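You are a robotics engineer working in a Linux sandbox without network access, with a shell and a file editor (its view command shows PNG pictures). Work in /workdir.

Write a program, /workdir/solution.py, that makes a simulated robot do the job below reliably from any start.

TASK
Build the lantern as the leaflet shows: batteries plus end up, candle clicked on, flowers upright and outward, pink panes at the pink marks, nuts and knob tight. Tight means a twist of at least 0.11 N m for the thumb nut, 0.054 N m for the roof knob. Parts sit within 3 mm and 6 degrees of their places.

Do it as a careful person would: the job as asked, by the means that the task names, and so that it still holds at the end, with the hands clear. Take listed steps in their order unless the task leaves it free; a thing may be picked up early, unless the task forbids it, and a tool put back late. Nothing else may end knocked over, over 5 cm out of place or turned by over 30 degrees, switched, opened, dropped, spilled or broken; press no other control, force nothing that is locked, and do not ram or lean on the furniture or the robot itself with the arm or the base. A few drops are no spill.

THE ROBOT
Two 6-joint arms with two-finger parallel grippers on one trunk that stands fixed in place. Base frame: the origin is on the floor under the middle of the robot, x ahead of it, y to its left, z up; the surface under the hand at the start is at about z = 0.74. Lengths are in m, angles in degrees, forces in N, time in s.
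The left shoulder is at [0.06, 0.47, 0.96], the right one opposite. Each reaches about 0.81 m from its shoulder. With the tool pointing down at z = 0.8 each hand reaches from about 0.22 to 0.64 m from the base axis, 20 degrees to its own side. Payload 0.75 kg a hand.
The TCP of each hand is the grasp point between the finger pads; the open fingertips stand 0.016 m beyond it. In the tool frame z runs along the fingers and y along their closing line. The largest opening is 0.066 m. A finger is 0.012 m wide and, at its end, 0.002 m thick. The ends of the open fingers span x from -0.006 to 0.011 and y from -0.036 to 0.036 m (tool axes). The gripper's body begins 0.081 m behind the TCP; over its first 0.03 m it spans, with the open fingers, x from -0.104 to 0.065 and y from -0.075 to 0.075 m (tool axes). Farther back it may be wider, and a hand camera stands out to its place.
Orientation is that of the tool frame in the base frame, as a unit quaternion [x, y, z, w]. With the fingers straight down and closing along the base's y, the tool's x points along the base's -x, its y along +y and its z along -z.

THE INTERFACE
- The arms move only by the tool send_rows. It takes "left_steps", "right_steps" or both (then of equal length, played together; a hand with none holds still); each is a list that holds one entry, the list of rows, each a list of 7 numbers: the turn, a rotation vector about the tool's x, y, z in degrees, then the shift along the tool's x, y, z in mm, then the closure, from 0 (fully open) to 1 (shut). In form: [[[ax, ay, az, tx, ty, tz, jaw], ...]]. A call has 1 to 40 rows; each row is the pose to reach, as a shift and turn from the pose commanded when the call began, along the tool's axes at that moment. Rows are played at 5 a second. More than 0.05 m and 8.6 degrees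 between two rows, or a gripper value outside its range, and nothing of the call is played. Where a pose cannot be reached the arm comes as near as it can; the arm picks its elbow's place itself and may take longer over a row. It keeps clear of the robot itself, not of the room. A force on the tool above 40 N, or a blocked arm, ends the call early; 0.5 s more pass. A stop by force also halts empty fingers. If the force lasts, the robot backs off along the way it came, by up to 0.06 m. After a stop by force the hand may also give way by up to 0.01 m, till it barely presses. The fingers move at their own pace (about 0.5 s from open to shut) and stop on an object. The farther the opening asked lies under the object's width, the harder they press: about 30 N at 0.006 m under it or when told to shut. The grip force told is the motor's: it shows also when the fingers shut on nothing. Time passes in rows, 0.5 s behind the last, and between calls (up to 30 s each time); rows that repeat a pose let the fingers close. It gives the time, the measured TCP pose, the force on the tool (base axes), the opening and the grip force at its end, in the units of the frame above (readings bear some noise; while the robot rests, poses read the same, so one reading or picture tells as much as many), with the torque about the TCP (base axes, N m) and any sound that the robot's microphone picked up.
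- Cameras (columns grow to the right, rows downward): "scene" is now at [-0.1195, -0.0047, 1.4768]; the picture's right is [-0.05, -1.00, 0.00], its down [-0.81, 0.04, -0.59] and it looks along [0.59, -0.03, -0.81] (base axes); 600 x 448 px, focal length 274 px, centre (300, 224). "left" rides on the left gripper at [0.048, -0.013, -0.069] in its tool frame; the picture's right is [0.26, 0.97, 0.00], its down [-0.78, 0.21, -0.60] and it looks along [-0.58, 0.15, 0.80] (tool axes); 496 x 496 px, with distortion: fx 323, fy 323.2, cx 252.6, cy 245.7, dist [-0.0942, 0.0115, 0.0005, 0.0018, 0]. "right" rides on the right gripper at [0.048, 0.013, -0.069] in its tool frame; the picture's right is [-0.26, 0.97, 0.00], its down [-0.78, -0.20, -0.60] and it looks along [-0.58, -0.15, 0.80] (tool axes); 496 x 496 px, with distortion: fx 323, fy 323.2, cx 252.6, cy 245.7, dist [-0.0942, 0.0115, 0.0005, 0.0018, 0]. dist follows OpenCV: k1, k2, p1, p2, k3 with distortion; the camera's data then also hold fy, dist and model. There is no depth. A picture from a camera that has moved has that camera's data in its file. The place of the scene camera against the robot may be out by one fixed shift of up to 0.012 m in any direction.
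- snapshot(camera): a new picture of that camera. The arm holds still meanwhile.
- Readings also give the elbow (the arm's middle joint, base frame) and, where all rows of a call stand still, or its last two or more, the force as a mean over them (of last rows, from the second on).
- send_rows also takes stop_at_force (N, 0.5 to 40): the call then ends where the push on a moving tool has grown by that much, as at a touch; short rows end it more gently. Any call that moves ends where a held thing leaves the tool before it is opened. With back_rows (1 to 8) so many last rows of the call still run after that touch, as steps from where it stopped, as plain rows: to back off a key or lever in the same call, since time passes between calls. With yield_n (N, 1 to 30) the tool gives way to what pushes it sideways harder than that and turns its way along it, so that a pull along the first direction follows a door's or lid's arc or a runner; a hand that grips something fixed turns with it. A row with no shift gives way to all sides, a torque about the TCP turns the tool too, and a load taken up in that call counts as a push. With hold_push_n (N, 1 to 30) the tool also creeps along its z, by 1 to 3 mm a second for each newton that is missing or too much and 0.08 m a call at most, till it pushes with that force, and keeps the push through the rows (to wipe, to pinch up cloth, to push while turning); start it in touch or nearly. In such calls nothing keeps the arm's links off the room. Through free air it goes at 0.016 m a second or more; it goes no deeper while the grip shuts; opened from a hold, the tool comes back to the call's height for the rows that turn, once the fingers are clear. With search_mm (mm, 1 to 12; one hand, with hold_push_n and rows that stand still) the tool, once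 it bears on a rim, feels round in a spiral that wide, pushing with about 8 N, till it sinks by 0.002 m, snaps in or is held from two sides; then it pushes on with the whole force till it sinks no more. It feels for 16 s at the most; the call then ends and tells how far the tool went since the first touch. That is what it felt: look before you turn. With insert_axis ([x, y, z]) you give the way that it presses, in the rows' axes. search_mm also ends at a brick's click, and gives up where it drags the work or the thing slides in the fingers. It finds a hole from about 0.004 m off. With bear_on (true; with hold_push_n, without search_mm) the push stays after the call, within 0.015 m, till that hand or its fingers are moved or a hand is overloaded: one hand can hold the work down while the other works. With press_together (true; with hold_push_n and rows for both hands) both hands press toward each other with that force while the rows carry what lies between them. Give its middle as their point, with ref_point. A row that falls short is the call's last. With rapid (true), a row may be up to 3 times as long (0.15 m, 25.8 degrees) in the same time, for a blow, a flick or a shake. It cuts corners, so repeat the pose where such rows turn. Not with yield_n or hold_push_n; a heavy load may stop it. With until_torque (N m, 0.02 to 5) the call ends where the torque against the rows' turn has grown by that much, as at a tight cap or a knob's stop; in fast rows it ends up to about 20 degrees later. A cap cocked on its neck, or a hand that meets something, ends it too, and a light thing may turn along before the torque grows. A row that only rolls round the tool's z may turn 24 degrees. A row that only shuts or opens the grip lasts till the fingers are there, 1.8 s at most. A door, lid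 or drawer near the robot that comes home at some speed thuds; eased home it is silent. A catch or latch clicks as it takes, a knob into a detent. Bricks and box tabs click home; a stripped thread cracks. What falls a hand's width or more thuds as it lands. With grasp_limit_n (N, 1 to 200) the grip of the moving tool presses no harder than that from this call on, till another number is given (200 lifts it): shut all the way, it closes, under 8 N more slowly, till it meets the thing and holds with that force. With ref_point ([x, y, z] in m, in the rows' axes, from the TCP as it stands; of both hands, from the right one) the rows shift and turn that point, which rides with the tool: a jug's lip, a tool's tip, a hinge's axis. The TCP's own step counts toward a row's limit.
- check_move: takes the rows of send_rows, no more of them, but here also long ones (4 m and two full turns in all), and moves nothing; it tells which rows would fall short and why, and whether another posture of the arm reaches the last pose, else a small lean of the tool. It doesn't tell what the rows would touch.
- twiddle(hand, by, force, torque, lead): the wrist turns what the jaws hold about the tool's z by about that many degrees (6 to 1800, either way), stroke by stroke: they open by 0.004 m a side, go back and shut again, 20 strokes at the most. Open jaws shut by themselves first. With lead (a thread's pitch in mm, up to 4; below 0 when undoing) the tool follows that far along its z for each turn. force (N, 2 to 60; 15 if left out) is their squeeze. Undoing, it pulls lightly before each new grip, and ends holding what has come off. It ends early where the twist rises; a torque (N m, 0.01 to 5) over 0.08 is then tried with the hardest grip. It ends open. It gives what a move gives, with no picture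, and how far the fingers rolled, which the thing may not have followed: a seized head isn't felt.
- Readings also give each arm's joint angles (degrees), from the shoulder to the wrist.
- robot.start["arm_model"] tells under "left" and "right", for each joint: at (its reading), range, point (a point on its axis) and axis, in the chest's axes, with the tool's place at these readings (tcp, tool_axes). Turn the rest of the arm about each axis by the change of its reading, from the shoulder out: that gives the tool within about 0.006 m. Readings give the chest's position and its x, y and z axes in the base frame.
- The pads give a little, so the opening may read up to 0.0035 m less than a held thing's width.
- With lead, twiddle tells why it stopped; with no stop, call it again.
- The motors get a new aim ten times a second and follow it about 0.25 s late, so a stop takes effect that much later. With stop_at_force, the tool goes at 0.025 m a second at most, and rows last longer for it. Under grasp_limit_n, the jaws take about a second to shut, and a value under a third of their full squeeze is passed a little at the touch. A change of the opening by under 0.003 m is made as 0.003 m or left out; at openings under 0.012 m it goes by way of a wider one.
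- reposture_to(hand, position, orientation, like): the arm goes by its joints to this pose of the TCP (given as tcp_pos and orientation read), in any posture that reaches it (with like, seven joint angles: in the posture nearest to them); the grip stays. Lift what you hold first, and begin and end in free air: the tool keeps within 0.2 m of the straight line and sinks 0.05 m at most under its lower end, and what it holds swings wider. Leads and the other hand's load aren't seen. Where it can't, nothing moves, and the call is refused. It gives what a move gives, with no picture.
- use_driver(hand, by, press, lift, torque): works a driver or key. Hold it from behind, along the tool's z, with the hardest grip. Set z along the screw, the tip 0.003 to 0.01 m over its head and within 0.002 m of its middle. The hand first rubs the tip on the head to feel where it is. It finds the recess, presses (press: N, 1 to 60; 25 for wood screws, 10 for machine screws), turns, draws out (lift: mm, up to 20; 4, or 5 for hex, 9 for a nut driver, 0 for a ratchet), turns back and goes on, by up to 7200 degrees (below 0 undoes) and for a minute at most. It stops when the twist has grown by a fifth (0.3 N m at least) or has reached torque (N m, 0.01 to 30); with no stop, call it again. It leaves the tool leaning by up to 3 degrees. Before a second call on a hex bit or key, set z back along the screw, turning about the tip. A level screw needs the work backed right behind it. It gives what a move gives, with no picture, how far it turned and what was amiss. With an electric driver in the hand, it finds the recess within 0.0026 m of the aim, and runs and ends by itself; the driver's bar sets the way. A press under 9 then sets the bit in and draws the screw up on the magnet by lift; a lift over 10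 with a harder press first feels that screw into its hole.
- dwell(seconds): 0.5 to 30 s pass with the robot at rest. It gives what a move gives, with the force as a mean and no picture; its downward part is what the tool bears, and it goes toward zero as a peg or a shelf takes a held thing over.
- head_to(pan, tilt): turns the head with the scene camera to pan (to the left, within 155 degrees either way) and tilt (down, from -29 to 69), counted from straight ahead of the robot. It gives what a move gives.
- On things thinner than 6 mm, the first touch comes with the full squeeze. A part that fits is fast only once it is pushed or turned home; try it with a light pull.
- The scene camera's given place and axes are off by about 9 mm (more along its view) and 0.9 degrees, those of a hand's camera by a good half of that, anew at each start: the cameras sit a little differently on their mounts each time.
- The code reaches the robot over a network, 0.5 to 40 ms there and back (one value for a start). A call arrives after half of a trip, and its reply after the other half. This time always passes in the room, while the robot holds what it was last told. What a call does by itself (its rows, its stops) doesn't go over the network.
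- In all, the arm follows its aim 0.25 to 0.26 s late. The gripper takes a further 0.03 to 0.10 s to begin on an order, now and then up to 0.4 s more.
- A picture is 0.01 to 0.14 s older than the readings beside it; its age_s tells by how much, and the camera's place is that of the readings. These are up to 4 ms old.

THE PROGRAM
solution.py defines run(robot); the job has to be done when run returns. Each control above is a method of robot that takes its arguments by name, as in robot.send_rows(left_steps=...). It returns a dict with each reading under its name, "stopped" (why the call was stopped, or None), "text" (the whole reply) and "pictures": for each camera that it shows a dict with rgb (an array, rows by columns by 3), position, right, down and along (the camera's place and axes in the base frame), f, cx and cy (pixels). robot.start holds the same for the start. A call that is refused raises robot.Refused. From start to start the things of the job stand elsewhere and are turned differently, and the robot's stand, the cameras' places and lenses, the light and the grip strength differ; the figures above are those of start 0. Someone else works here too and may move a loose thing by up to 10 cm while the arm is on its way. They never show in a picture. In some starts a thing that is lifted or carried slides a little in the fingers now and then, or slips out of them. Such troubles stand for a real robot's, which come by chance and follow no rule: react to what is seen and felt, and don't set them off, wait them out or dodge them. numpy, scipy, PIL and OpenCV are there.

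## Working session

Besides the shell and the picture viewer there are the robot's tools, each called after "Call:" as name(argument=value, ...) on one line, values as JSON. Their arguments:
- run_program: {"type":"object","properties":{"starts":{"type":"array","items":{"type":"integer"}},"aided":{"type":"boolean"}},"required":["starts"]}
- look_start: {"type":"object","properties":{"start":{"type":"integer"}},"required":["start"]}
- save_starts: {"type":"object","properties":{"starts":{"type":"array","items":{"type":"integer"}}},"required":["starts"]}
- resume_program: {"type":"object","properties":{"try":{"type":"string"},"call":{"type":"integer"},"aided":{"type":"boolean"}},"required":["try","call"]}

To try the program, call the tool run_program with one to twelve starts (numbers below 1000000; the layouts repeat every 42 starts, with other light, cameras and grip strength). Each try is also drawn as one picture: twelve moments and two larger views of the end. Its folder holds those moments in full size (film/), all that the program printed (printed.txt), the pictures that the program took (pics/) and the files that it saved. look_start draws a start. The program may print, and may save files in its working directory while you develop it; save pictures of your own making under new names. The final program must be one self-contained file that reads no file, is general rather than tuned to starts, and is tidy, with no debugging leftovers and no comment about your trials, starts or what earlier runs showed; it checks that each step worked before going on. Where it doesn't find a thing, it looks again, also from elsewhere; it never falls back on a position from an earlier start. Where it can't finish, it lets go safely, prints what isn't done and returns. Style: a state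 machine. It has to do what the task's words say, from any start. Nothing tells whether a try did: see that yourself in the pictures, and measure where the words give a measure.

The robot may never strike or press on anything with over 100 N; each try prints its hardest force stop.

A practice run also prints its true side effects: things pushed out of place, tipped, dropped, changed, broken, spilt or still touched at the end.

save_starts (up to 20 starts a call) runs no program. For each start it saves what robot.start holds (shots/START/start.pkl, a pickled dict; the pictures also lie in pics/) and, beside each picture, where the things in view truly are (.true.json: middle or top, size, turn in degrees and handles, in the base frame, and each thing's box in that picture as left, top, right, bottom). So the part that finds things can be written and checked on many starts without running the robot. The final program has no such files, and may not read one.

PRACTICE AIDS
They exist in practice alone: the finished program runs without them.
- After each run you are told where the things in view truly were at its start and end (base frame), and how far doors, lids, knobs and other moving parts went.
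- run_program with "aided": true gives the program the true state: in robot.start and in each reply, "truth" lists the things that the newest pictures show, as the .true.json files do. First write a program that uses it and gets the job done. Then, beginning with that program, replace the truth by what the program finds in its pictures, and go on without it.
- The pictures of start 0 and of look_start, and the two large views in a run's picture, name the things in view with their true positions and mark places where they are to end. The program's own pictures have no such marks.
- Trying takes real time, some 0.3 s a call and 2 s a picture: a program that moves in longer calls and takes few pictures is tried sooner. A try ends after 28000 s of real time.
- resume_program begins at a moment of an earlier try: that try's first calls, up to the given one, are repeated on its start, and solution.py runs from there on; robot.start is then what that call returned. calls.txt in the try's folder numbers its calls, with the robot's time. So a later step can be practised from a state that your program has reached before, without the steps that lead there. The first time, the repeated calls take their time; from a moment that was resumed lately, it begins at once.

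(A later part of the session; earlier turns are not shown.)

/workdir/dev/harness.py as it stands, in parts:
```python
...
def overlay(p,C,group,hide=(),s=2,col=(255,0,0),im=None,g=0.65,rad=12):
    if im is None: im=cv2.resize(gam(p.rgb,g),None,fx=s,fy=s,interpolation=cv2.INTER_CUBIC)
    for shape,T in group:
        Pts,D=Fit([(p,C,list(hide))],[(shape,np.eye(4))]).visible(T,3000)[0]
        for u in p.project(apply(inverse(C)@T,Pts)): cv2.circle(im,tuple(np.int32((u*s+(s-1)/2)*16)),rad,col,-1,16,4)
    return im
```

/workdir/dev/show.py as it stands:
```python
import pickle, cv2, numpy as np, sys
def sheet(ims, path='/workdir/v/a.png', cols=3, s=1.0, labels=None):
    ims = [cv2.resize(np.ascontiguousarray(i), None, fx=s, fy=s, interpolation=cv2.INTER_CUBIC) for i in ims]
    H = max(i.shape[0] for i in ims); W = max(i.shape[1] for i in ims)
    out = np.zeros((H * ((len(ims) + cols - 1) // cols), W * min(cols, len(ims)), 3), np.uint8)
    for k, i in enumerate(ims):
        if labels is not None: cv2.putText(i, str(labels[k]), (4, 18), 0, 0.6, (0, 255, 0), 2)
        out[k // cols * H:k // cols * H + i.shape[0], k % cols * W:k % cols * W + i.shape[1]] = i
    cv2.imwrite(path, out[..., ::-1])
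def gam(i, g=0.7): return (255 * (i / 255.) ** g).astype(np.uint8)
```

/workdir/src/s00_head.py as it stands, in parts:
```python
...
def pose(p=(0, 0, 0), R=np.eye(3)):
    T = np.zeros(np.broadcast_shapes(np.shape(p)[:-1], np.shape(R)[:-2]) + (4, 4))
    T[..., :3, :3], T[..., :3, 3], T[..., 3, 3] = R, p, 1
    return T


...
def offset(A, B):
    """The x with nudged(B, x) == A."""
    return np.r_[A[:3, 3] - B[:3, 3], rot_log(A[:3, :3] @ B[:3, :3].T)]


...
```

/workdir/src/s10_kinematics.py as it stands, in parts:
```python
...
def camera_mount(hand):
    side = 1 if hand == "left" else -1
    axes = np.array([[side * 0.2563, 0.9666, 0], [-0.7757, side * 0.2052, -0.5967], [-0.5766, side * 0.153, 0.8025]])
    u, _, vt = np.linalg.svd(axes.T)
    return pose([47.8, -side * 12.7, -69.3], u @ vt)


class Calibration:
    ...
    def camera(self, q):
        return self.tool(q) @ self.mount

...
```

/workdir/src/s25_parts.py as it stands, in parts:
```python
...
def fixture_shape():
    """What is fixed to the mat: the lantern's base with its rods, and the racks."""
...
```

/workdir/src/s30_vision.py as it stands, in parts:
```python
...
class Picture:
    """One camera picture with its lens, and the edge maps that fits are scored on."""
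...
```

View /workdir/v/a.png

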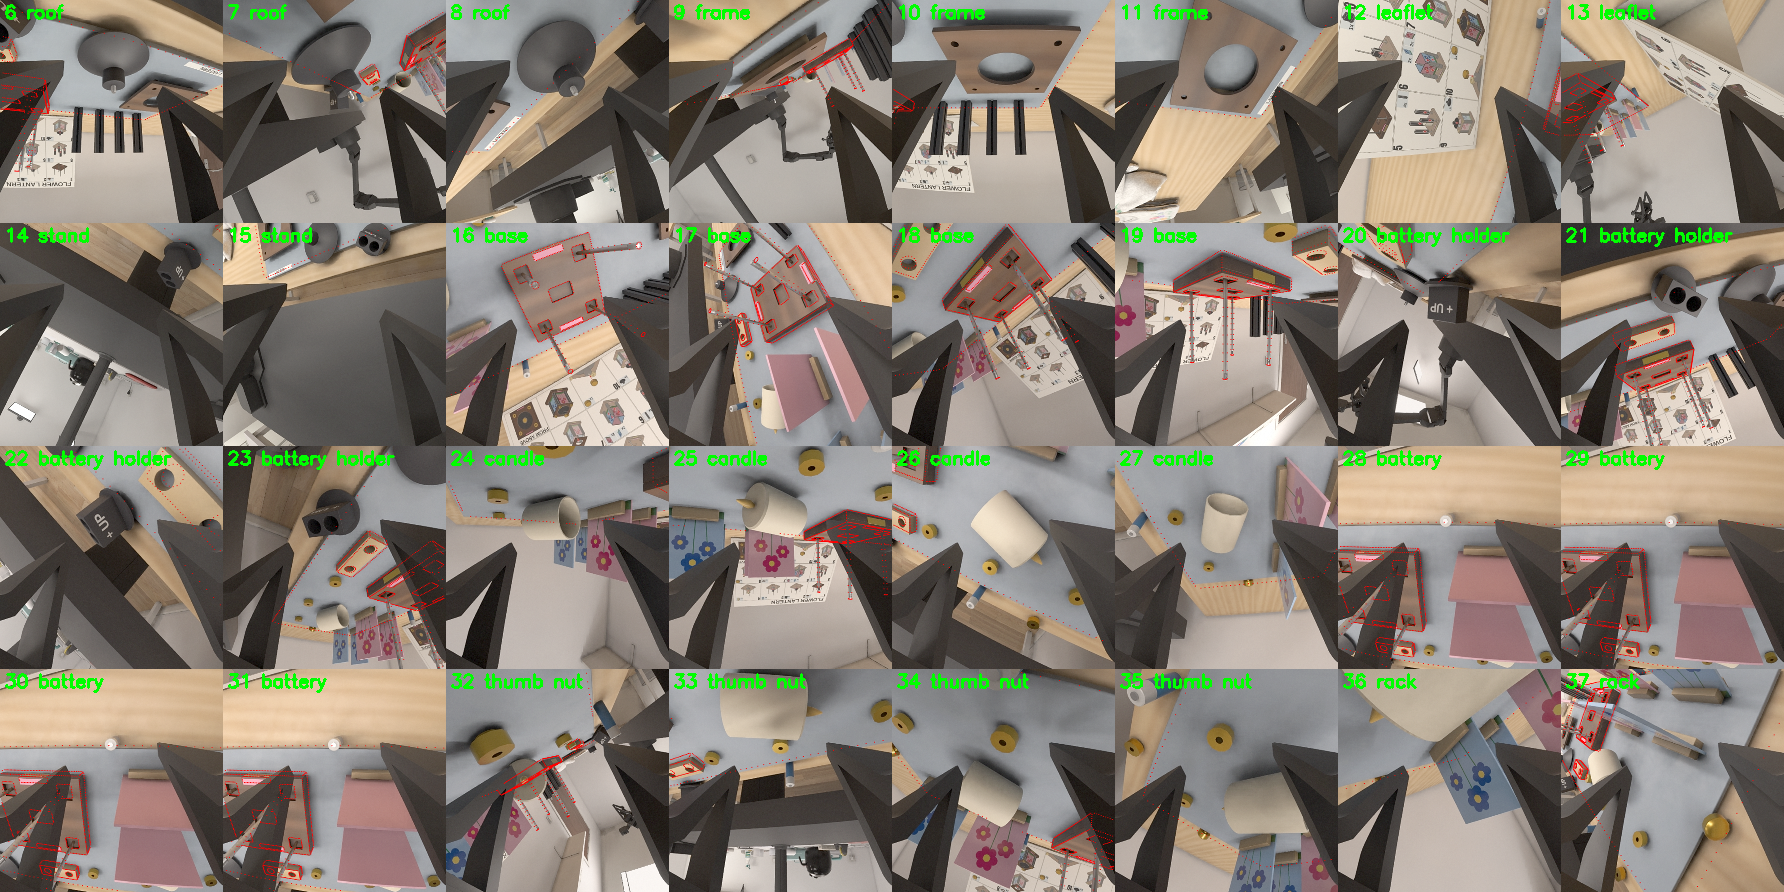

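```bash
cd /workdir/dev; cat > t2.py <<'EOF'
from harness import *
import types
kit,out,truth,cals=pickle.load(open('../runs/012_start13/log.pkl','rb'))
start=pickle.load(open('../shots/13/start.pkl','rb'))
for c in cals: print(c.zero/DEG,offset(c.shoulder,pose(c.first[0][:3,3]+[4,-5,0]))*[1,1,1,57,57,57],offset(c.mount,c.first[1])*[1,1,1,57,57,57],offset(c.fingers[0],c.first[1])*[1,1,1,57,57,57])
old=pickle.load(open('../runs/009_start13/cal.pkl','rb'))
for h in HANDS:
    X=old[h][0].copy(); X[:3,3]*=1e3; print(offset(X,camera_mount(h))*[1,1,1,57,57,57])
FX=fixture_shape()
ims=[]
for n in(0,3,5,17):
    tag,h,q,d,C=out[n]; p=Picture(d); ims.append(overlay(p,cals[h=='right'].camera(q),[(FX,np.eye(4))]))
sheet(ims,cols=2,s=0.7)
EOF
python t2.py
```

```text
[-0.77 -0.14 -0.05  2.62 -0.04 -0.81] [ 0.16  1.75  3.37  0.25 -0.07 -0.45] [-7.71  5.54  3.89  0.22  0.1  -0.21] [-7.7   5.64  3.96  0.25  0.07 -0.17]
[ 0.33  0.62 -0.19 -3.46 -0.4  -0.68] [-8.99  5.41  5.68 -0.1  -0.41  0.19] [ 1.14 -0.62  0.32 -0.18  0.07 -0.06] [ 1.16 -0.72  0.52 -0.15 -0.03 -0.09]
[-5.09  2.26 -2.76  0.21  0.09 -0.45]
[ 3.67  2.12 -4.54 -0.17 -0.    0.12]
```

View /workdir/v/a.png

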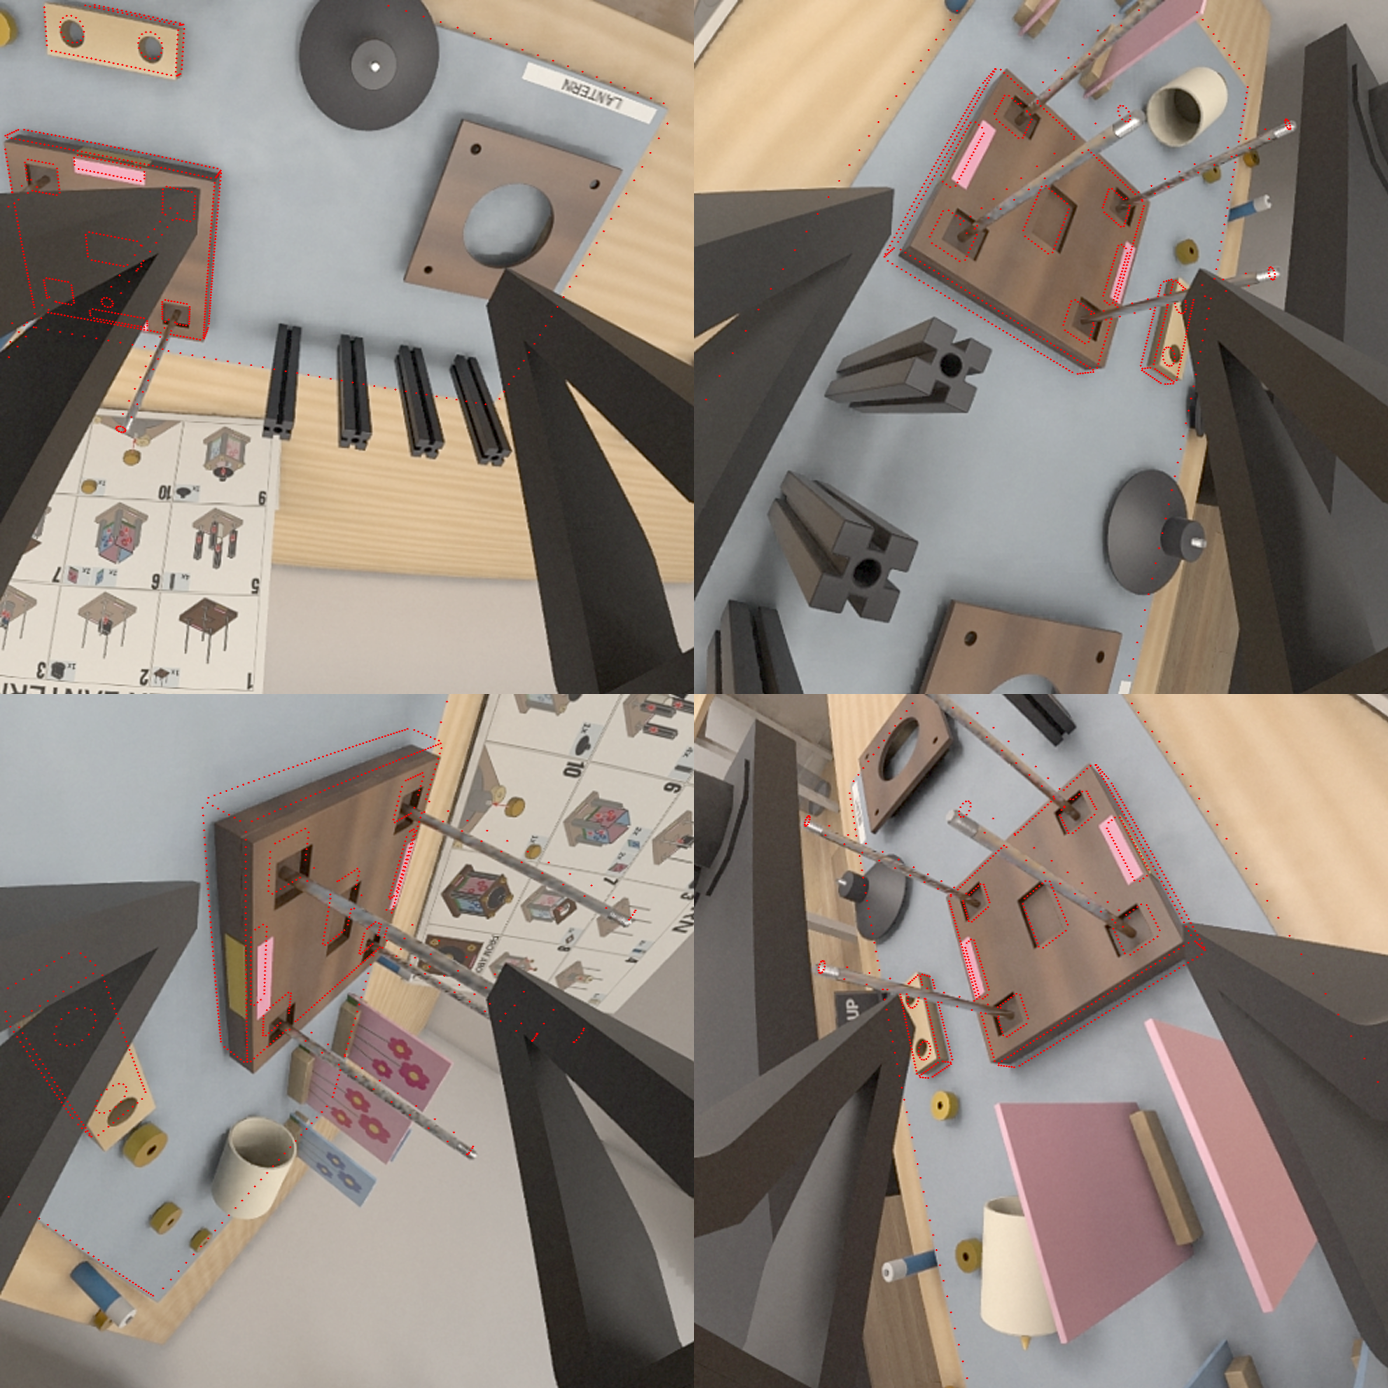

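```bash
cd /workdir; ls src dev runs; wc -l src/*.py
```

```text
dev:
__pycache__
cam.py
ex.py
feas.py
finger.pkl
fitarm0.py
fitarm1.py
fitcal.py
fitfinger.py
fitkit.py
grip.pkl
gripview.py
harness.py
kin.py
kit.pkl
show.py
t.py
t2.py

runs:
003_start4
005_start4
006_start4
007_start4
008_start0
008_start4
008_start9
009_start0
009_start13
009_start4
009_start9
010_start4
011_start4
012_start13

src:
__pycache__
s00_head.py
s10_kinematics.py
s20_shape.py
s25_parts.py
s30_vision.py
s50_arm.py
s55_cell.py
  136 src/s00_head.py
  116 src/s10_kinematics.py
  138 src/s20_shape.py
  148 src/s25_parts.py
  186 src/s30_vision.py
  148 src/s50_arm.py
  156 src/s55_cell.py
 1028 total
```

```bash
cd /workdir; cat src/s00_head.py src/s10_kinematics.py src/s20_shape.py
```

```text
"""Builds the flower lantern with two arms.

Lengths are in mm and angles in radians. Poses are 4x4 matrices in the kit's frame: its origin is
on the mat under the middle of the lantern's base, x points away from the robot and z up.
"""
import itertools

import cv2
import numpy as np
from scipy.spatial import ConvexHull
from scipy.spatial.transform import Rotation

cv2.setNumThreads(1)
DEG = np.pi / 180
UP = np.array([0.0, 0.0, 1.0])
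HANDS = ("left", "right")


# ---------------------------------------------------------------- rigid motions

def rot_about(axis, a):
    """Rotation matrices about a coordinate axis, for one angle or an array of them."""
    i, j = (axis + 1) % 3, (axis + 2) % 3
    R = np.zeros(np.shape(a) + (3, 3))
    R[..., axis, axis] = 1
    R[..., i, i] = R[..., j, j] = np.cos(a)
    R[..., j, i] = np.sin(a)
    R[..., i, j] = -R[..., j, i]
    return R


def rot_x(a):
    return rot_about(0, a)


def rot_y(a):
    return rot_about(1, a)


def rot_z(a):
    return rot_about(2, a)


def rot_exp(w):
    return cv2.Rodrigues(np.asarray(w, float))[0]


def rot_log(R):
    v = 0.5 * np.array([R[2, 1] - R[1, 2], R[0, 2] - R[2, 0], R[1, 0] - R[0, 1]])
    s, c = np.linalg.norm(v), 0.5 * (np.trace(R) - 1)
    if c < -0.9:
        return Rotation.from_matrix(R).as_rotvec()
    return v if s < 1e-9 else v * np.arctan2(s, c) / s


def pose(p=(0, 0, 0), R=np.eye(3)):
    T = np.zeros(np.broadcast_shapes(np.shape(p)[:-1], np.shape(R)[:-2]) + (4, 4))
    T[..., :3, :3], T[..., :3, 3], T[..., 3, 3] = R, p, 1
    return T


def inverse(T):
    R = np.swapaxes(T[..., :3, :3], -1, -2)
    return pose(-(R @ T[..., :3, 3:])[..., 0], R)


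def apply(T, points):
    """Points (or one point) moved by a pose; a stack of poses gives a stack of results."""
    if T.ndim == 2:
        return np.asarray(points) @ T[:3, :3].T + T[:3, 3]
    return np.atleast_2d(points) @ np.swapaxes(T[..., :3, :3], -1, -2) + T[..., None, :3, 3]


def shifted(T, d):
    return pose(T[..., :3, 3] + d, T[..., :3, :3])


def nudged(T, x):
    """T shifted by x[:3] and turned by x[3:] about its own origin, both in the parent's axes."""
    return pose(T[:3, 3] + x[:3], rot_exp(x[3:]) @ T[:3, :3])


def offset(A, B):
    """The x with nudged(B, x) == A."""
    return np.r_[A[:3, 3] - B[:3, 3], rot_log(A[:3, :3] @ B[:3, :3].T)]


def lever(d):
    """Takes a nudge about one point to the same nudge about a point d farther on."""
    J = np.eye(6)
    J[:3, 3:] = np.cross(np.eye(3), d).T
    return J


def turned(R):
    """Takes a nudge into axes turned by R."""
    return np.kron(np.eye(2), R)


def length(v):
    return np.linalg.norm(v, axis=-1)


def unit(v):
    return v / (length(v)[..., None] + 1e-12)


def wrap(a, period=2 * np.pi):
    return (a + period / 2) % period - period / 2


def angle_between(a, b):
    return np.arccos(np.clip(np.sum(unit(a) * unit(b), -1), -1, 1))


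def turn_onto(a, b):
    """The least rotation that takes the direction a to b."""
    axis = np.cross(a, b)
    if length(axis) < 1e-9:
        axis = np.cross(a, [0.3, 0.8, 0.5])
    return rot_exp(unit(axis) * angle_between(a, b))


def aimed(heading, pitch, roll=0.0):
    """Tool axes: from straight down, leant by pitch toward heading and rolled about the fingers."""
    return rot_z(heading) @ rot_y(-pitch) @ rot_z(roll) @ np.diag([-1.0, 1.0, -1.0])


def combinations(*lists):
    """Every choice of one value from each list, as one flat array per list."""
    return [a.ravel() for a in np.meshgrid(*lists, indexing="ij")]


def spread(shift, turn):
    """A 6x6 covariance from standard deviations in mm and degrees (numbers or triples)."""
    return np.diag(np.r_[np.broadcast_to(shift, 3), np.broadcast_to(turn, 3) * DEG] ** 2)
from s00_head import *


# ---------------------------------------------------------------- kinematics and its calibration

SHOULDER = {"left": np.array([60.0, 470, 960]), "right": np.array([60.0, -470, 960])}
UPPER_ARM, FOREARM, HAND = np.array([59.55, 0, 300]), 300.0, 199.8
FLANGE_TO_TOOL = np.array([[0, 0, 1.0], [0, 1, 0], [-1, 0, 0]])
JOINT_LOW = np.array([-120, -95, 26, -166, 12, -166]) * DEG
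JOINT_HIGH = np.array([120, 66, 165, 166, 119, 166]) * DEG


def forward(q):
    """Tool pose in the shoulder's frame, and a point on and the axis of each joint."""
    q = np.asarray(q)
    R1 = rot_z(q[..., 0])
    R3 = R1 @ rot_y(q[..., 1] + q[..., 2] - np.pi / 2)
    R4 = R3 @ rot_x(q[..., 3])
    R6 = R4 @ rot_y(q[..., 4]) @ rot_x(q[..., 5])
    elbow = R1 @ rot_y(q[..., 1]) @ UPPER_ARM
    wrist = elbow + FOREARM * R3[..., 0]
    points = np.stack([0 * elbow, 0 * elbow, elbow, wrist, wrist, wrist], -2)
    axes = np.stack([R1[..., 2], R1[..., 1], R1[..., 1], R3[..., 0], R4[..., 1], R6[..., 0]], -2)
    return pose(wrist + HAND * R6[..., 0], R6 @ FLANGE_TO_TOOL), points, axes


def backward(T):
    """Joint angles for tool poses in the shoulder's frame, with the wrist bent down; NaN out of reach."""
    R6 = T[..., :3, :3] @ FLANGE_TO_TOOL.T
    wrist = T[..., :3, 3] - HAND * R6[..., 0]
    upper, slant = length(UPPER_ARM), np.arctan2(UPPER_ARM[0], UPPER_ARM[2])
    c = (length(wrist) ** 2 - upper ** 2 - FOREARM ** 2) / (2 * upper * FOREARM)
    bend = np.arccos(np.where(np.abs(c) <= 1, c, np.nan))
    q1 = np.arctan2(wrist[..., 1], wrist[..., 0])
    q2 = np.arctan2(length(wrist[..., :2]), wrist[..., 2]) - np.arctan2(FOREARM * np.sin(bend), upper + FOREARM * c) - slant
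    M = np.swapaxes(rot_z(q1) @ rot_y(q2 + bend + slant - np.pi / 2), -1, -2) @ R6
    return np.stack([q1, q2, bend + slant, np.arctan2(M[..., 1, 0], -M[..., 2, 0]),
                     np.arccos(np.clip(M[..., 0, 0], -1, 1)), np.arctan2(M[..., 0, 1], M[..., 0, 2])], -1)


def joint_room(q):
    """How far postures lie within the joints' working ranges; negative outside."""
    return np.nan_to_num(np.minimum(q - JOINT_LOW, JOINT_HIGH - q).min(-1), nan=-9)


def camera_mount(hand):
    side = 1 if hand == "left" else -1
    axes = np.array([[side * 0.2563, 0.9666, 0], [-0.7757, side * 0.2052, -0.5967], [-0.5766, side * 0.153, 0.8025]])
    u, _, vt = np.linalg.svd(axes.T)
    return pose([47.8, -side * 12.7, -69.3], u @ vt)


class Calibration:
    """Where an arm and its camera truly are for given joint readings, learnt from pictures of the kit.

    The unknowns are the shoulder's pose, the joints' zeros and the camera's place on the tool.
    """

    def __init__(self, hand, kit):
        self.first = pose(SHOULDER[hand] - kit), camera_mount(hand)
        self.shoulder, self.mount = self.first
        self.zero = np.zeros(6)
        self.prior = np.diag(1 / np.r_[14, 14, 3, np.array([0.6, 0.6, 1, 1.3, 0.7, 0.4, 3.5, 1.6, 2.2]) * DEG,
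                                       4.5, 3.5, 5, np.full(3, 0.35 * DEG)] ** 2)
        self.cov = np.linalg.inv(self.prior)
        self.fingers = self.mount, np.zeros((6, 6))
        self.sights = []

    def tool(self, q):
        return self.shoulder @ forward(q + self.zero)[0]

    def joints(self, T):
        return backward(inverse(self.shoulder) @ T) - self.zero

    def camera(self, q):
        return self.tool(q) @ self.mount

    def skeleton(self, q):
        """Shoulder, elbow, wrist and the root of the fingers."""
        T, points, _ = forward(q + self.zero)
        line = np.concatenate([points[..., 1:4, :], (T[..., :3, 3] - 90 * T[..., :3, 2])[..., None, :]], -2)
        return apply(self.shoulder, line)

    def slopes(self, q):
        """The camera's pose and how the unknowns nudge it."""
        T, points, axes = forward(q + self.zero)
        C = self.shoulder @ T @ self.mount
        points, axes = apply(self.shoulder, points), axes @ self.shoulder[:3, :3].T
        by_joints = np.c_[np.cross(axes, C[:3, 3] - points), axes].T
        return C, np.c_[lever(C[:3, 3] - self.shoulder[:3, 3]), by_joints, turned(self.shoulder[:3, :3] @ T[:3, :3])]

    def doubt(self, q):
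        """Covariance of the camera's pose."""
        J = self.slopes(q)[1]
        return J @ self.cov @ J.T + spread(0.5, 0.15)

    def learn(self, q, C, info):
        """Takes in that the camera was seen to be at C; sights from postures near q count most."""
        self.sights.append((q, C, np.linalg.inv(info + np.linalg.inv(spread(100, 30)))))
        for _ in range(3):
            away = np.r_[offset(self.shoulder, self.first[0]), self.zero, offset(self.mount, self.first[1])]
            H, b = self.prior.copy(), -self.prior @ away
            H[12:, 12:] += self.fingers[1]
            b[12:] += self.fingers[1] @ offset(self.fingers[0], self.mount)
            for joints, seen, cov in self.sights:
                model, J = self.slopes(joints)
                far = min(1.0, length(joints - q) / (40 * DEG))
                W = np.linalg.inv(cov + spread(0.2, 0.06) + far * spread(0.5, 0.1))
                miss = offset(seen, model)
                if len(self.sights) > 5:
                    W = W / (1 + miss @ W @ miss / 30)
                H += J.T @ W @ J
                b += J.T @ W @ miss
            self.cov = np.linalg.inv(H)
            x = self.cov @ b
            self.shoulder, self.zero, self.mount = nudged(self.shoulder, x[:6]), self.zero + x[6:12], nudged(self.mount, x[12:])
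from s10_kinematics import *


# ---------------------------------------------------------------- shapes

def square(x, y, z, dx, dy):
    return np.array([(x + i * dx / 2, y + j * dy / 2, z) for i, j in ((-1, -1), (1, -1), (1, 1), (-1, 1))], float)


def ring(x, y, z, r, n):
    a = np.linspace(0, 2 * np.pi, n, endpoint=False)
    return np.c_[x + r * np.cos(a), y + r * np.sin(a), z + 0 * a]


def cuboid(xs, ys, zs):
    return np.array(list(itertools.product(xs, ys, zs)), float)


class Shape:
    """A rigid thing as convex solids (to hide and to hit) and edges (to be seen)."""

    def __init__(self, step=2.0):
        self.step = step
        self.solids, self.rounds = [], []
        self.points, self.tangents = np.zeros((0, 3)), np.zeros((0, 3))
        self.skin = np.zeros((0, 3), np.float32)

    def solid(self, corners, spacing=5.0):
        """Adds a convex solid; points along its sharp ridges join the skin that may touch other things."""
        corners = np.asarray(corners, float)
        hull = ConvexHull(corners)
        planes = np.unique(hull.equations.round(5), axis=0)
        skin = [corners]
        for face, others, normal in zip(hull.simplices, hull.neighbors, hull.equations[:, :3]):
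            for k, other in enumerate(others):
                a, b = sorted(np.delete(face, k))
                if normal @ hull.equations[other, :3] < 0.99:
                    n = int(length(corners[a] - corners[b]) / spacing)
                    skin.append(np.linspace(corners[a], corners[b], n + 2)[1:-1])
        skin = np.unique(np.vstack(skin).round(2), axis=0).astype(np.float32)
        middle = (corners.min(0) + corners.max(0)) / 2
        self.solids.append((planes.astype(np.float32), skin, middle, length(corners - middle).max()))
        self.skin = np.vstack([self.skin, skin])

    def edge(self, points, tangents):
        self.points = np.vstack([self.points, points])
        self.tangents = np.vstack([self.tangents, tangents])

    def line(self, a, b):
        a, b = np.asarray(a, float), np.asarray(b, float)
        n = max(2, round(length(b - a) / self.step))
        self.edge(np.linspace(a, b, n + 2)[1:-1], np.tile(unit(b - a), (n, 1)))

    def loop(self, corners):
        for a, b in zip(corners, np.roll(corners, -1, axis=0)):
            self.line(a, b)

    def circle(self, x, y, z, r):
        points = ring(x, y, z, r, max(12, int(2 * np.pi * r / self.step)))
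        self.edge(points, np.cross(UP, points - (x, y, z)) / r)

    def box(self, x, y, z0, z1, dx, dy, edges=True):
        low, high = square(x, y, z0, dx, dy), square(x, y, z1, dx, dy)
        self.solid(np.vstack([low, high]))
        if edges:
            self.loop(low)
            self.loop(high)
            for a, b in zip(low, high):
                self.line(a, b)

    def barrel(self, x, y, z0, z1, r0, r1=None, rims=(True, True), outline=True):
        r1 = r0 if r1 is None else r1
        n = 6 if max(r0, r1) < 5 else 10 if max(r0, r1) < 15 else 16
        self.solid(np.vstack([ring(x, y, z0, r0, n), ring(x, y, z1, r1, n)]), 8.0)
        for show, r, z in zip(rims, (r0, r1), (z0, z1)):
            if show:
                self.circle(x, y, z, r)
        if outline:
            self.rounds.append((x, y, z0, z1, r0, r1))

    def edges_from(self, eye):
        """All edge samples, with the outlines of round solids as seen from eye."""
        points, tangents = [self.points], [self.tangents]
        for x, y, z0, z1, r0, r1 in self.rounds:
            d = np.hypot(eye[0] - x, eye[1] - y)
            r_eye = r0 + (r1 - r0) * (eye[2] - z0) / (z1 - z0)
            if abs(r_eye) >= d:
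                continue
            n = max(2, int(np.hypot(z1 - z0, r1 - r0) / self.step))
            for side in (-1, 1):
                a = np.arctan2(eye[1] - y, eye[0] - x) + side * np.arccos(r_eye / d)
                low, high = (np.array([x + r * np.cos(a), y + r * np.sin(a), z]) for r, z in ((r0, z0), (r1, z1)))
                points.append(np.linspace(low, high, n + 2)[1:-1])
                tangents.append(np.tile(unit(high - low), (n, 1)))
        return np.vstack(points), np.vstack(tangents)

    def hides(self, eye, points, slack=0.15):
        """Which points lie behind one of the solids; all in the shape's own frame."""
        hidden = np.zeros(len(points), bool)
        rays = points - eye
        sights = unit(rays)
        for planes, _, middle, radius in self.solids:
            d = middle - eye
            near = np.flatnonzero(~hidden & (d @ d - np.maximum(sights @ d, 0) ** 2 < (radius + 2) ** 2))
            if len(near):
                start = planes[:, :3] @ eye + planes[:, 3] + slack
                rate = rays[near] @ planes[:, :3].T
                t = -start / np.where(np.abs(rate) < 1e-9, 1e-9, rate)
                hidden[near] = np.maximum(np.where(rate < 0, t, 0).max(1), 0) < np.minimum(np.where(rate >= 0, t, 1).min(1), 1)
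        return hidden


def depth_of(points, planes, T):
    """For each pose in T: how near the points, moved by it, come to the convex solid with these planes."""
    moved = (planes @ T).astype(np.float32)
    return (moved[..., :3] @ points.T + moved[..., 3:]).max(1).min(1)


def clearance(shape, poses, things, enough=25.0):
    """The least gap between the shape, at each of the poses, and the things [(shape, pose)]; at most enough."""
    poses = np.reshape(poses, (-1, 4, 4))
    gap = np.full(len(poses), enough)
    middles = apply(poses, np.array([s[2] for s in shape.solids]))
    radii = np.array([s[3] for s in shape.solids])
    for other, place in things:
        theirs = apply(place, np.array([s[2] for s in other.solids]))
        rough = length(middles[:, :, None] - theirs) - radii[:, None] - np.array([s[3] for s in other.solids])
        if rough.min() >= enough:
            continue
        T = inverse(place) @ poses
        back = inverse(T)
        for i, j in zip(*np.nonzero(rough.min(0) < enough)):
            mine, solid = shape.solids[i], other.solids[j]
            k = np.flatnonzero((rough[:, i, j] < gap) & (gap > -1))
            k = k[(apply(T[k], mine[2])[:, 0] @ solid[0][:, :3].T + solid[0][:, 3]).max(1) - mine[3] < gap[k]]
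            if len(k):
                gap[k] = np.minimum.reduce([gap[k], depth_of(mine[1], solid[0], T[k]), depth_of(solid[1], mine[0], back[k])])
    return gap
```

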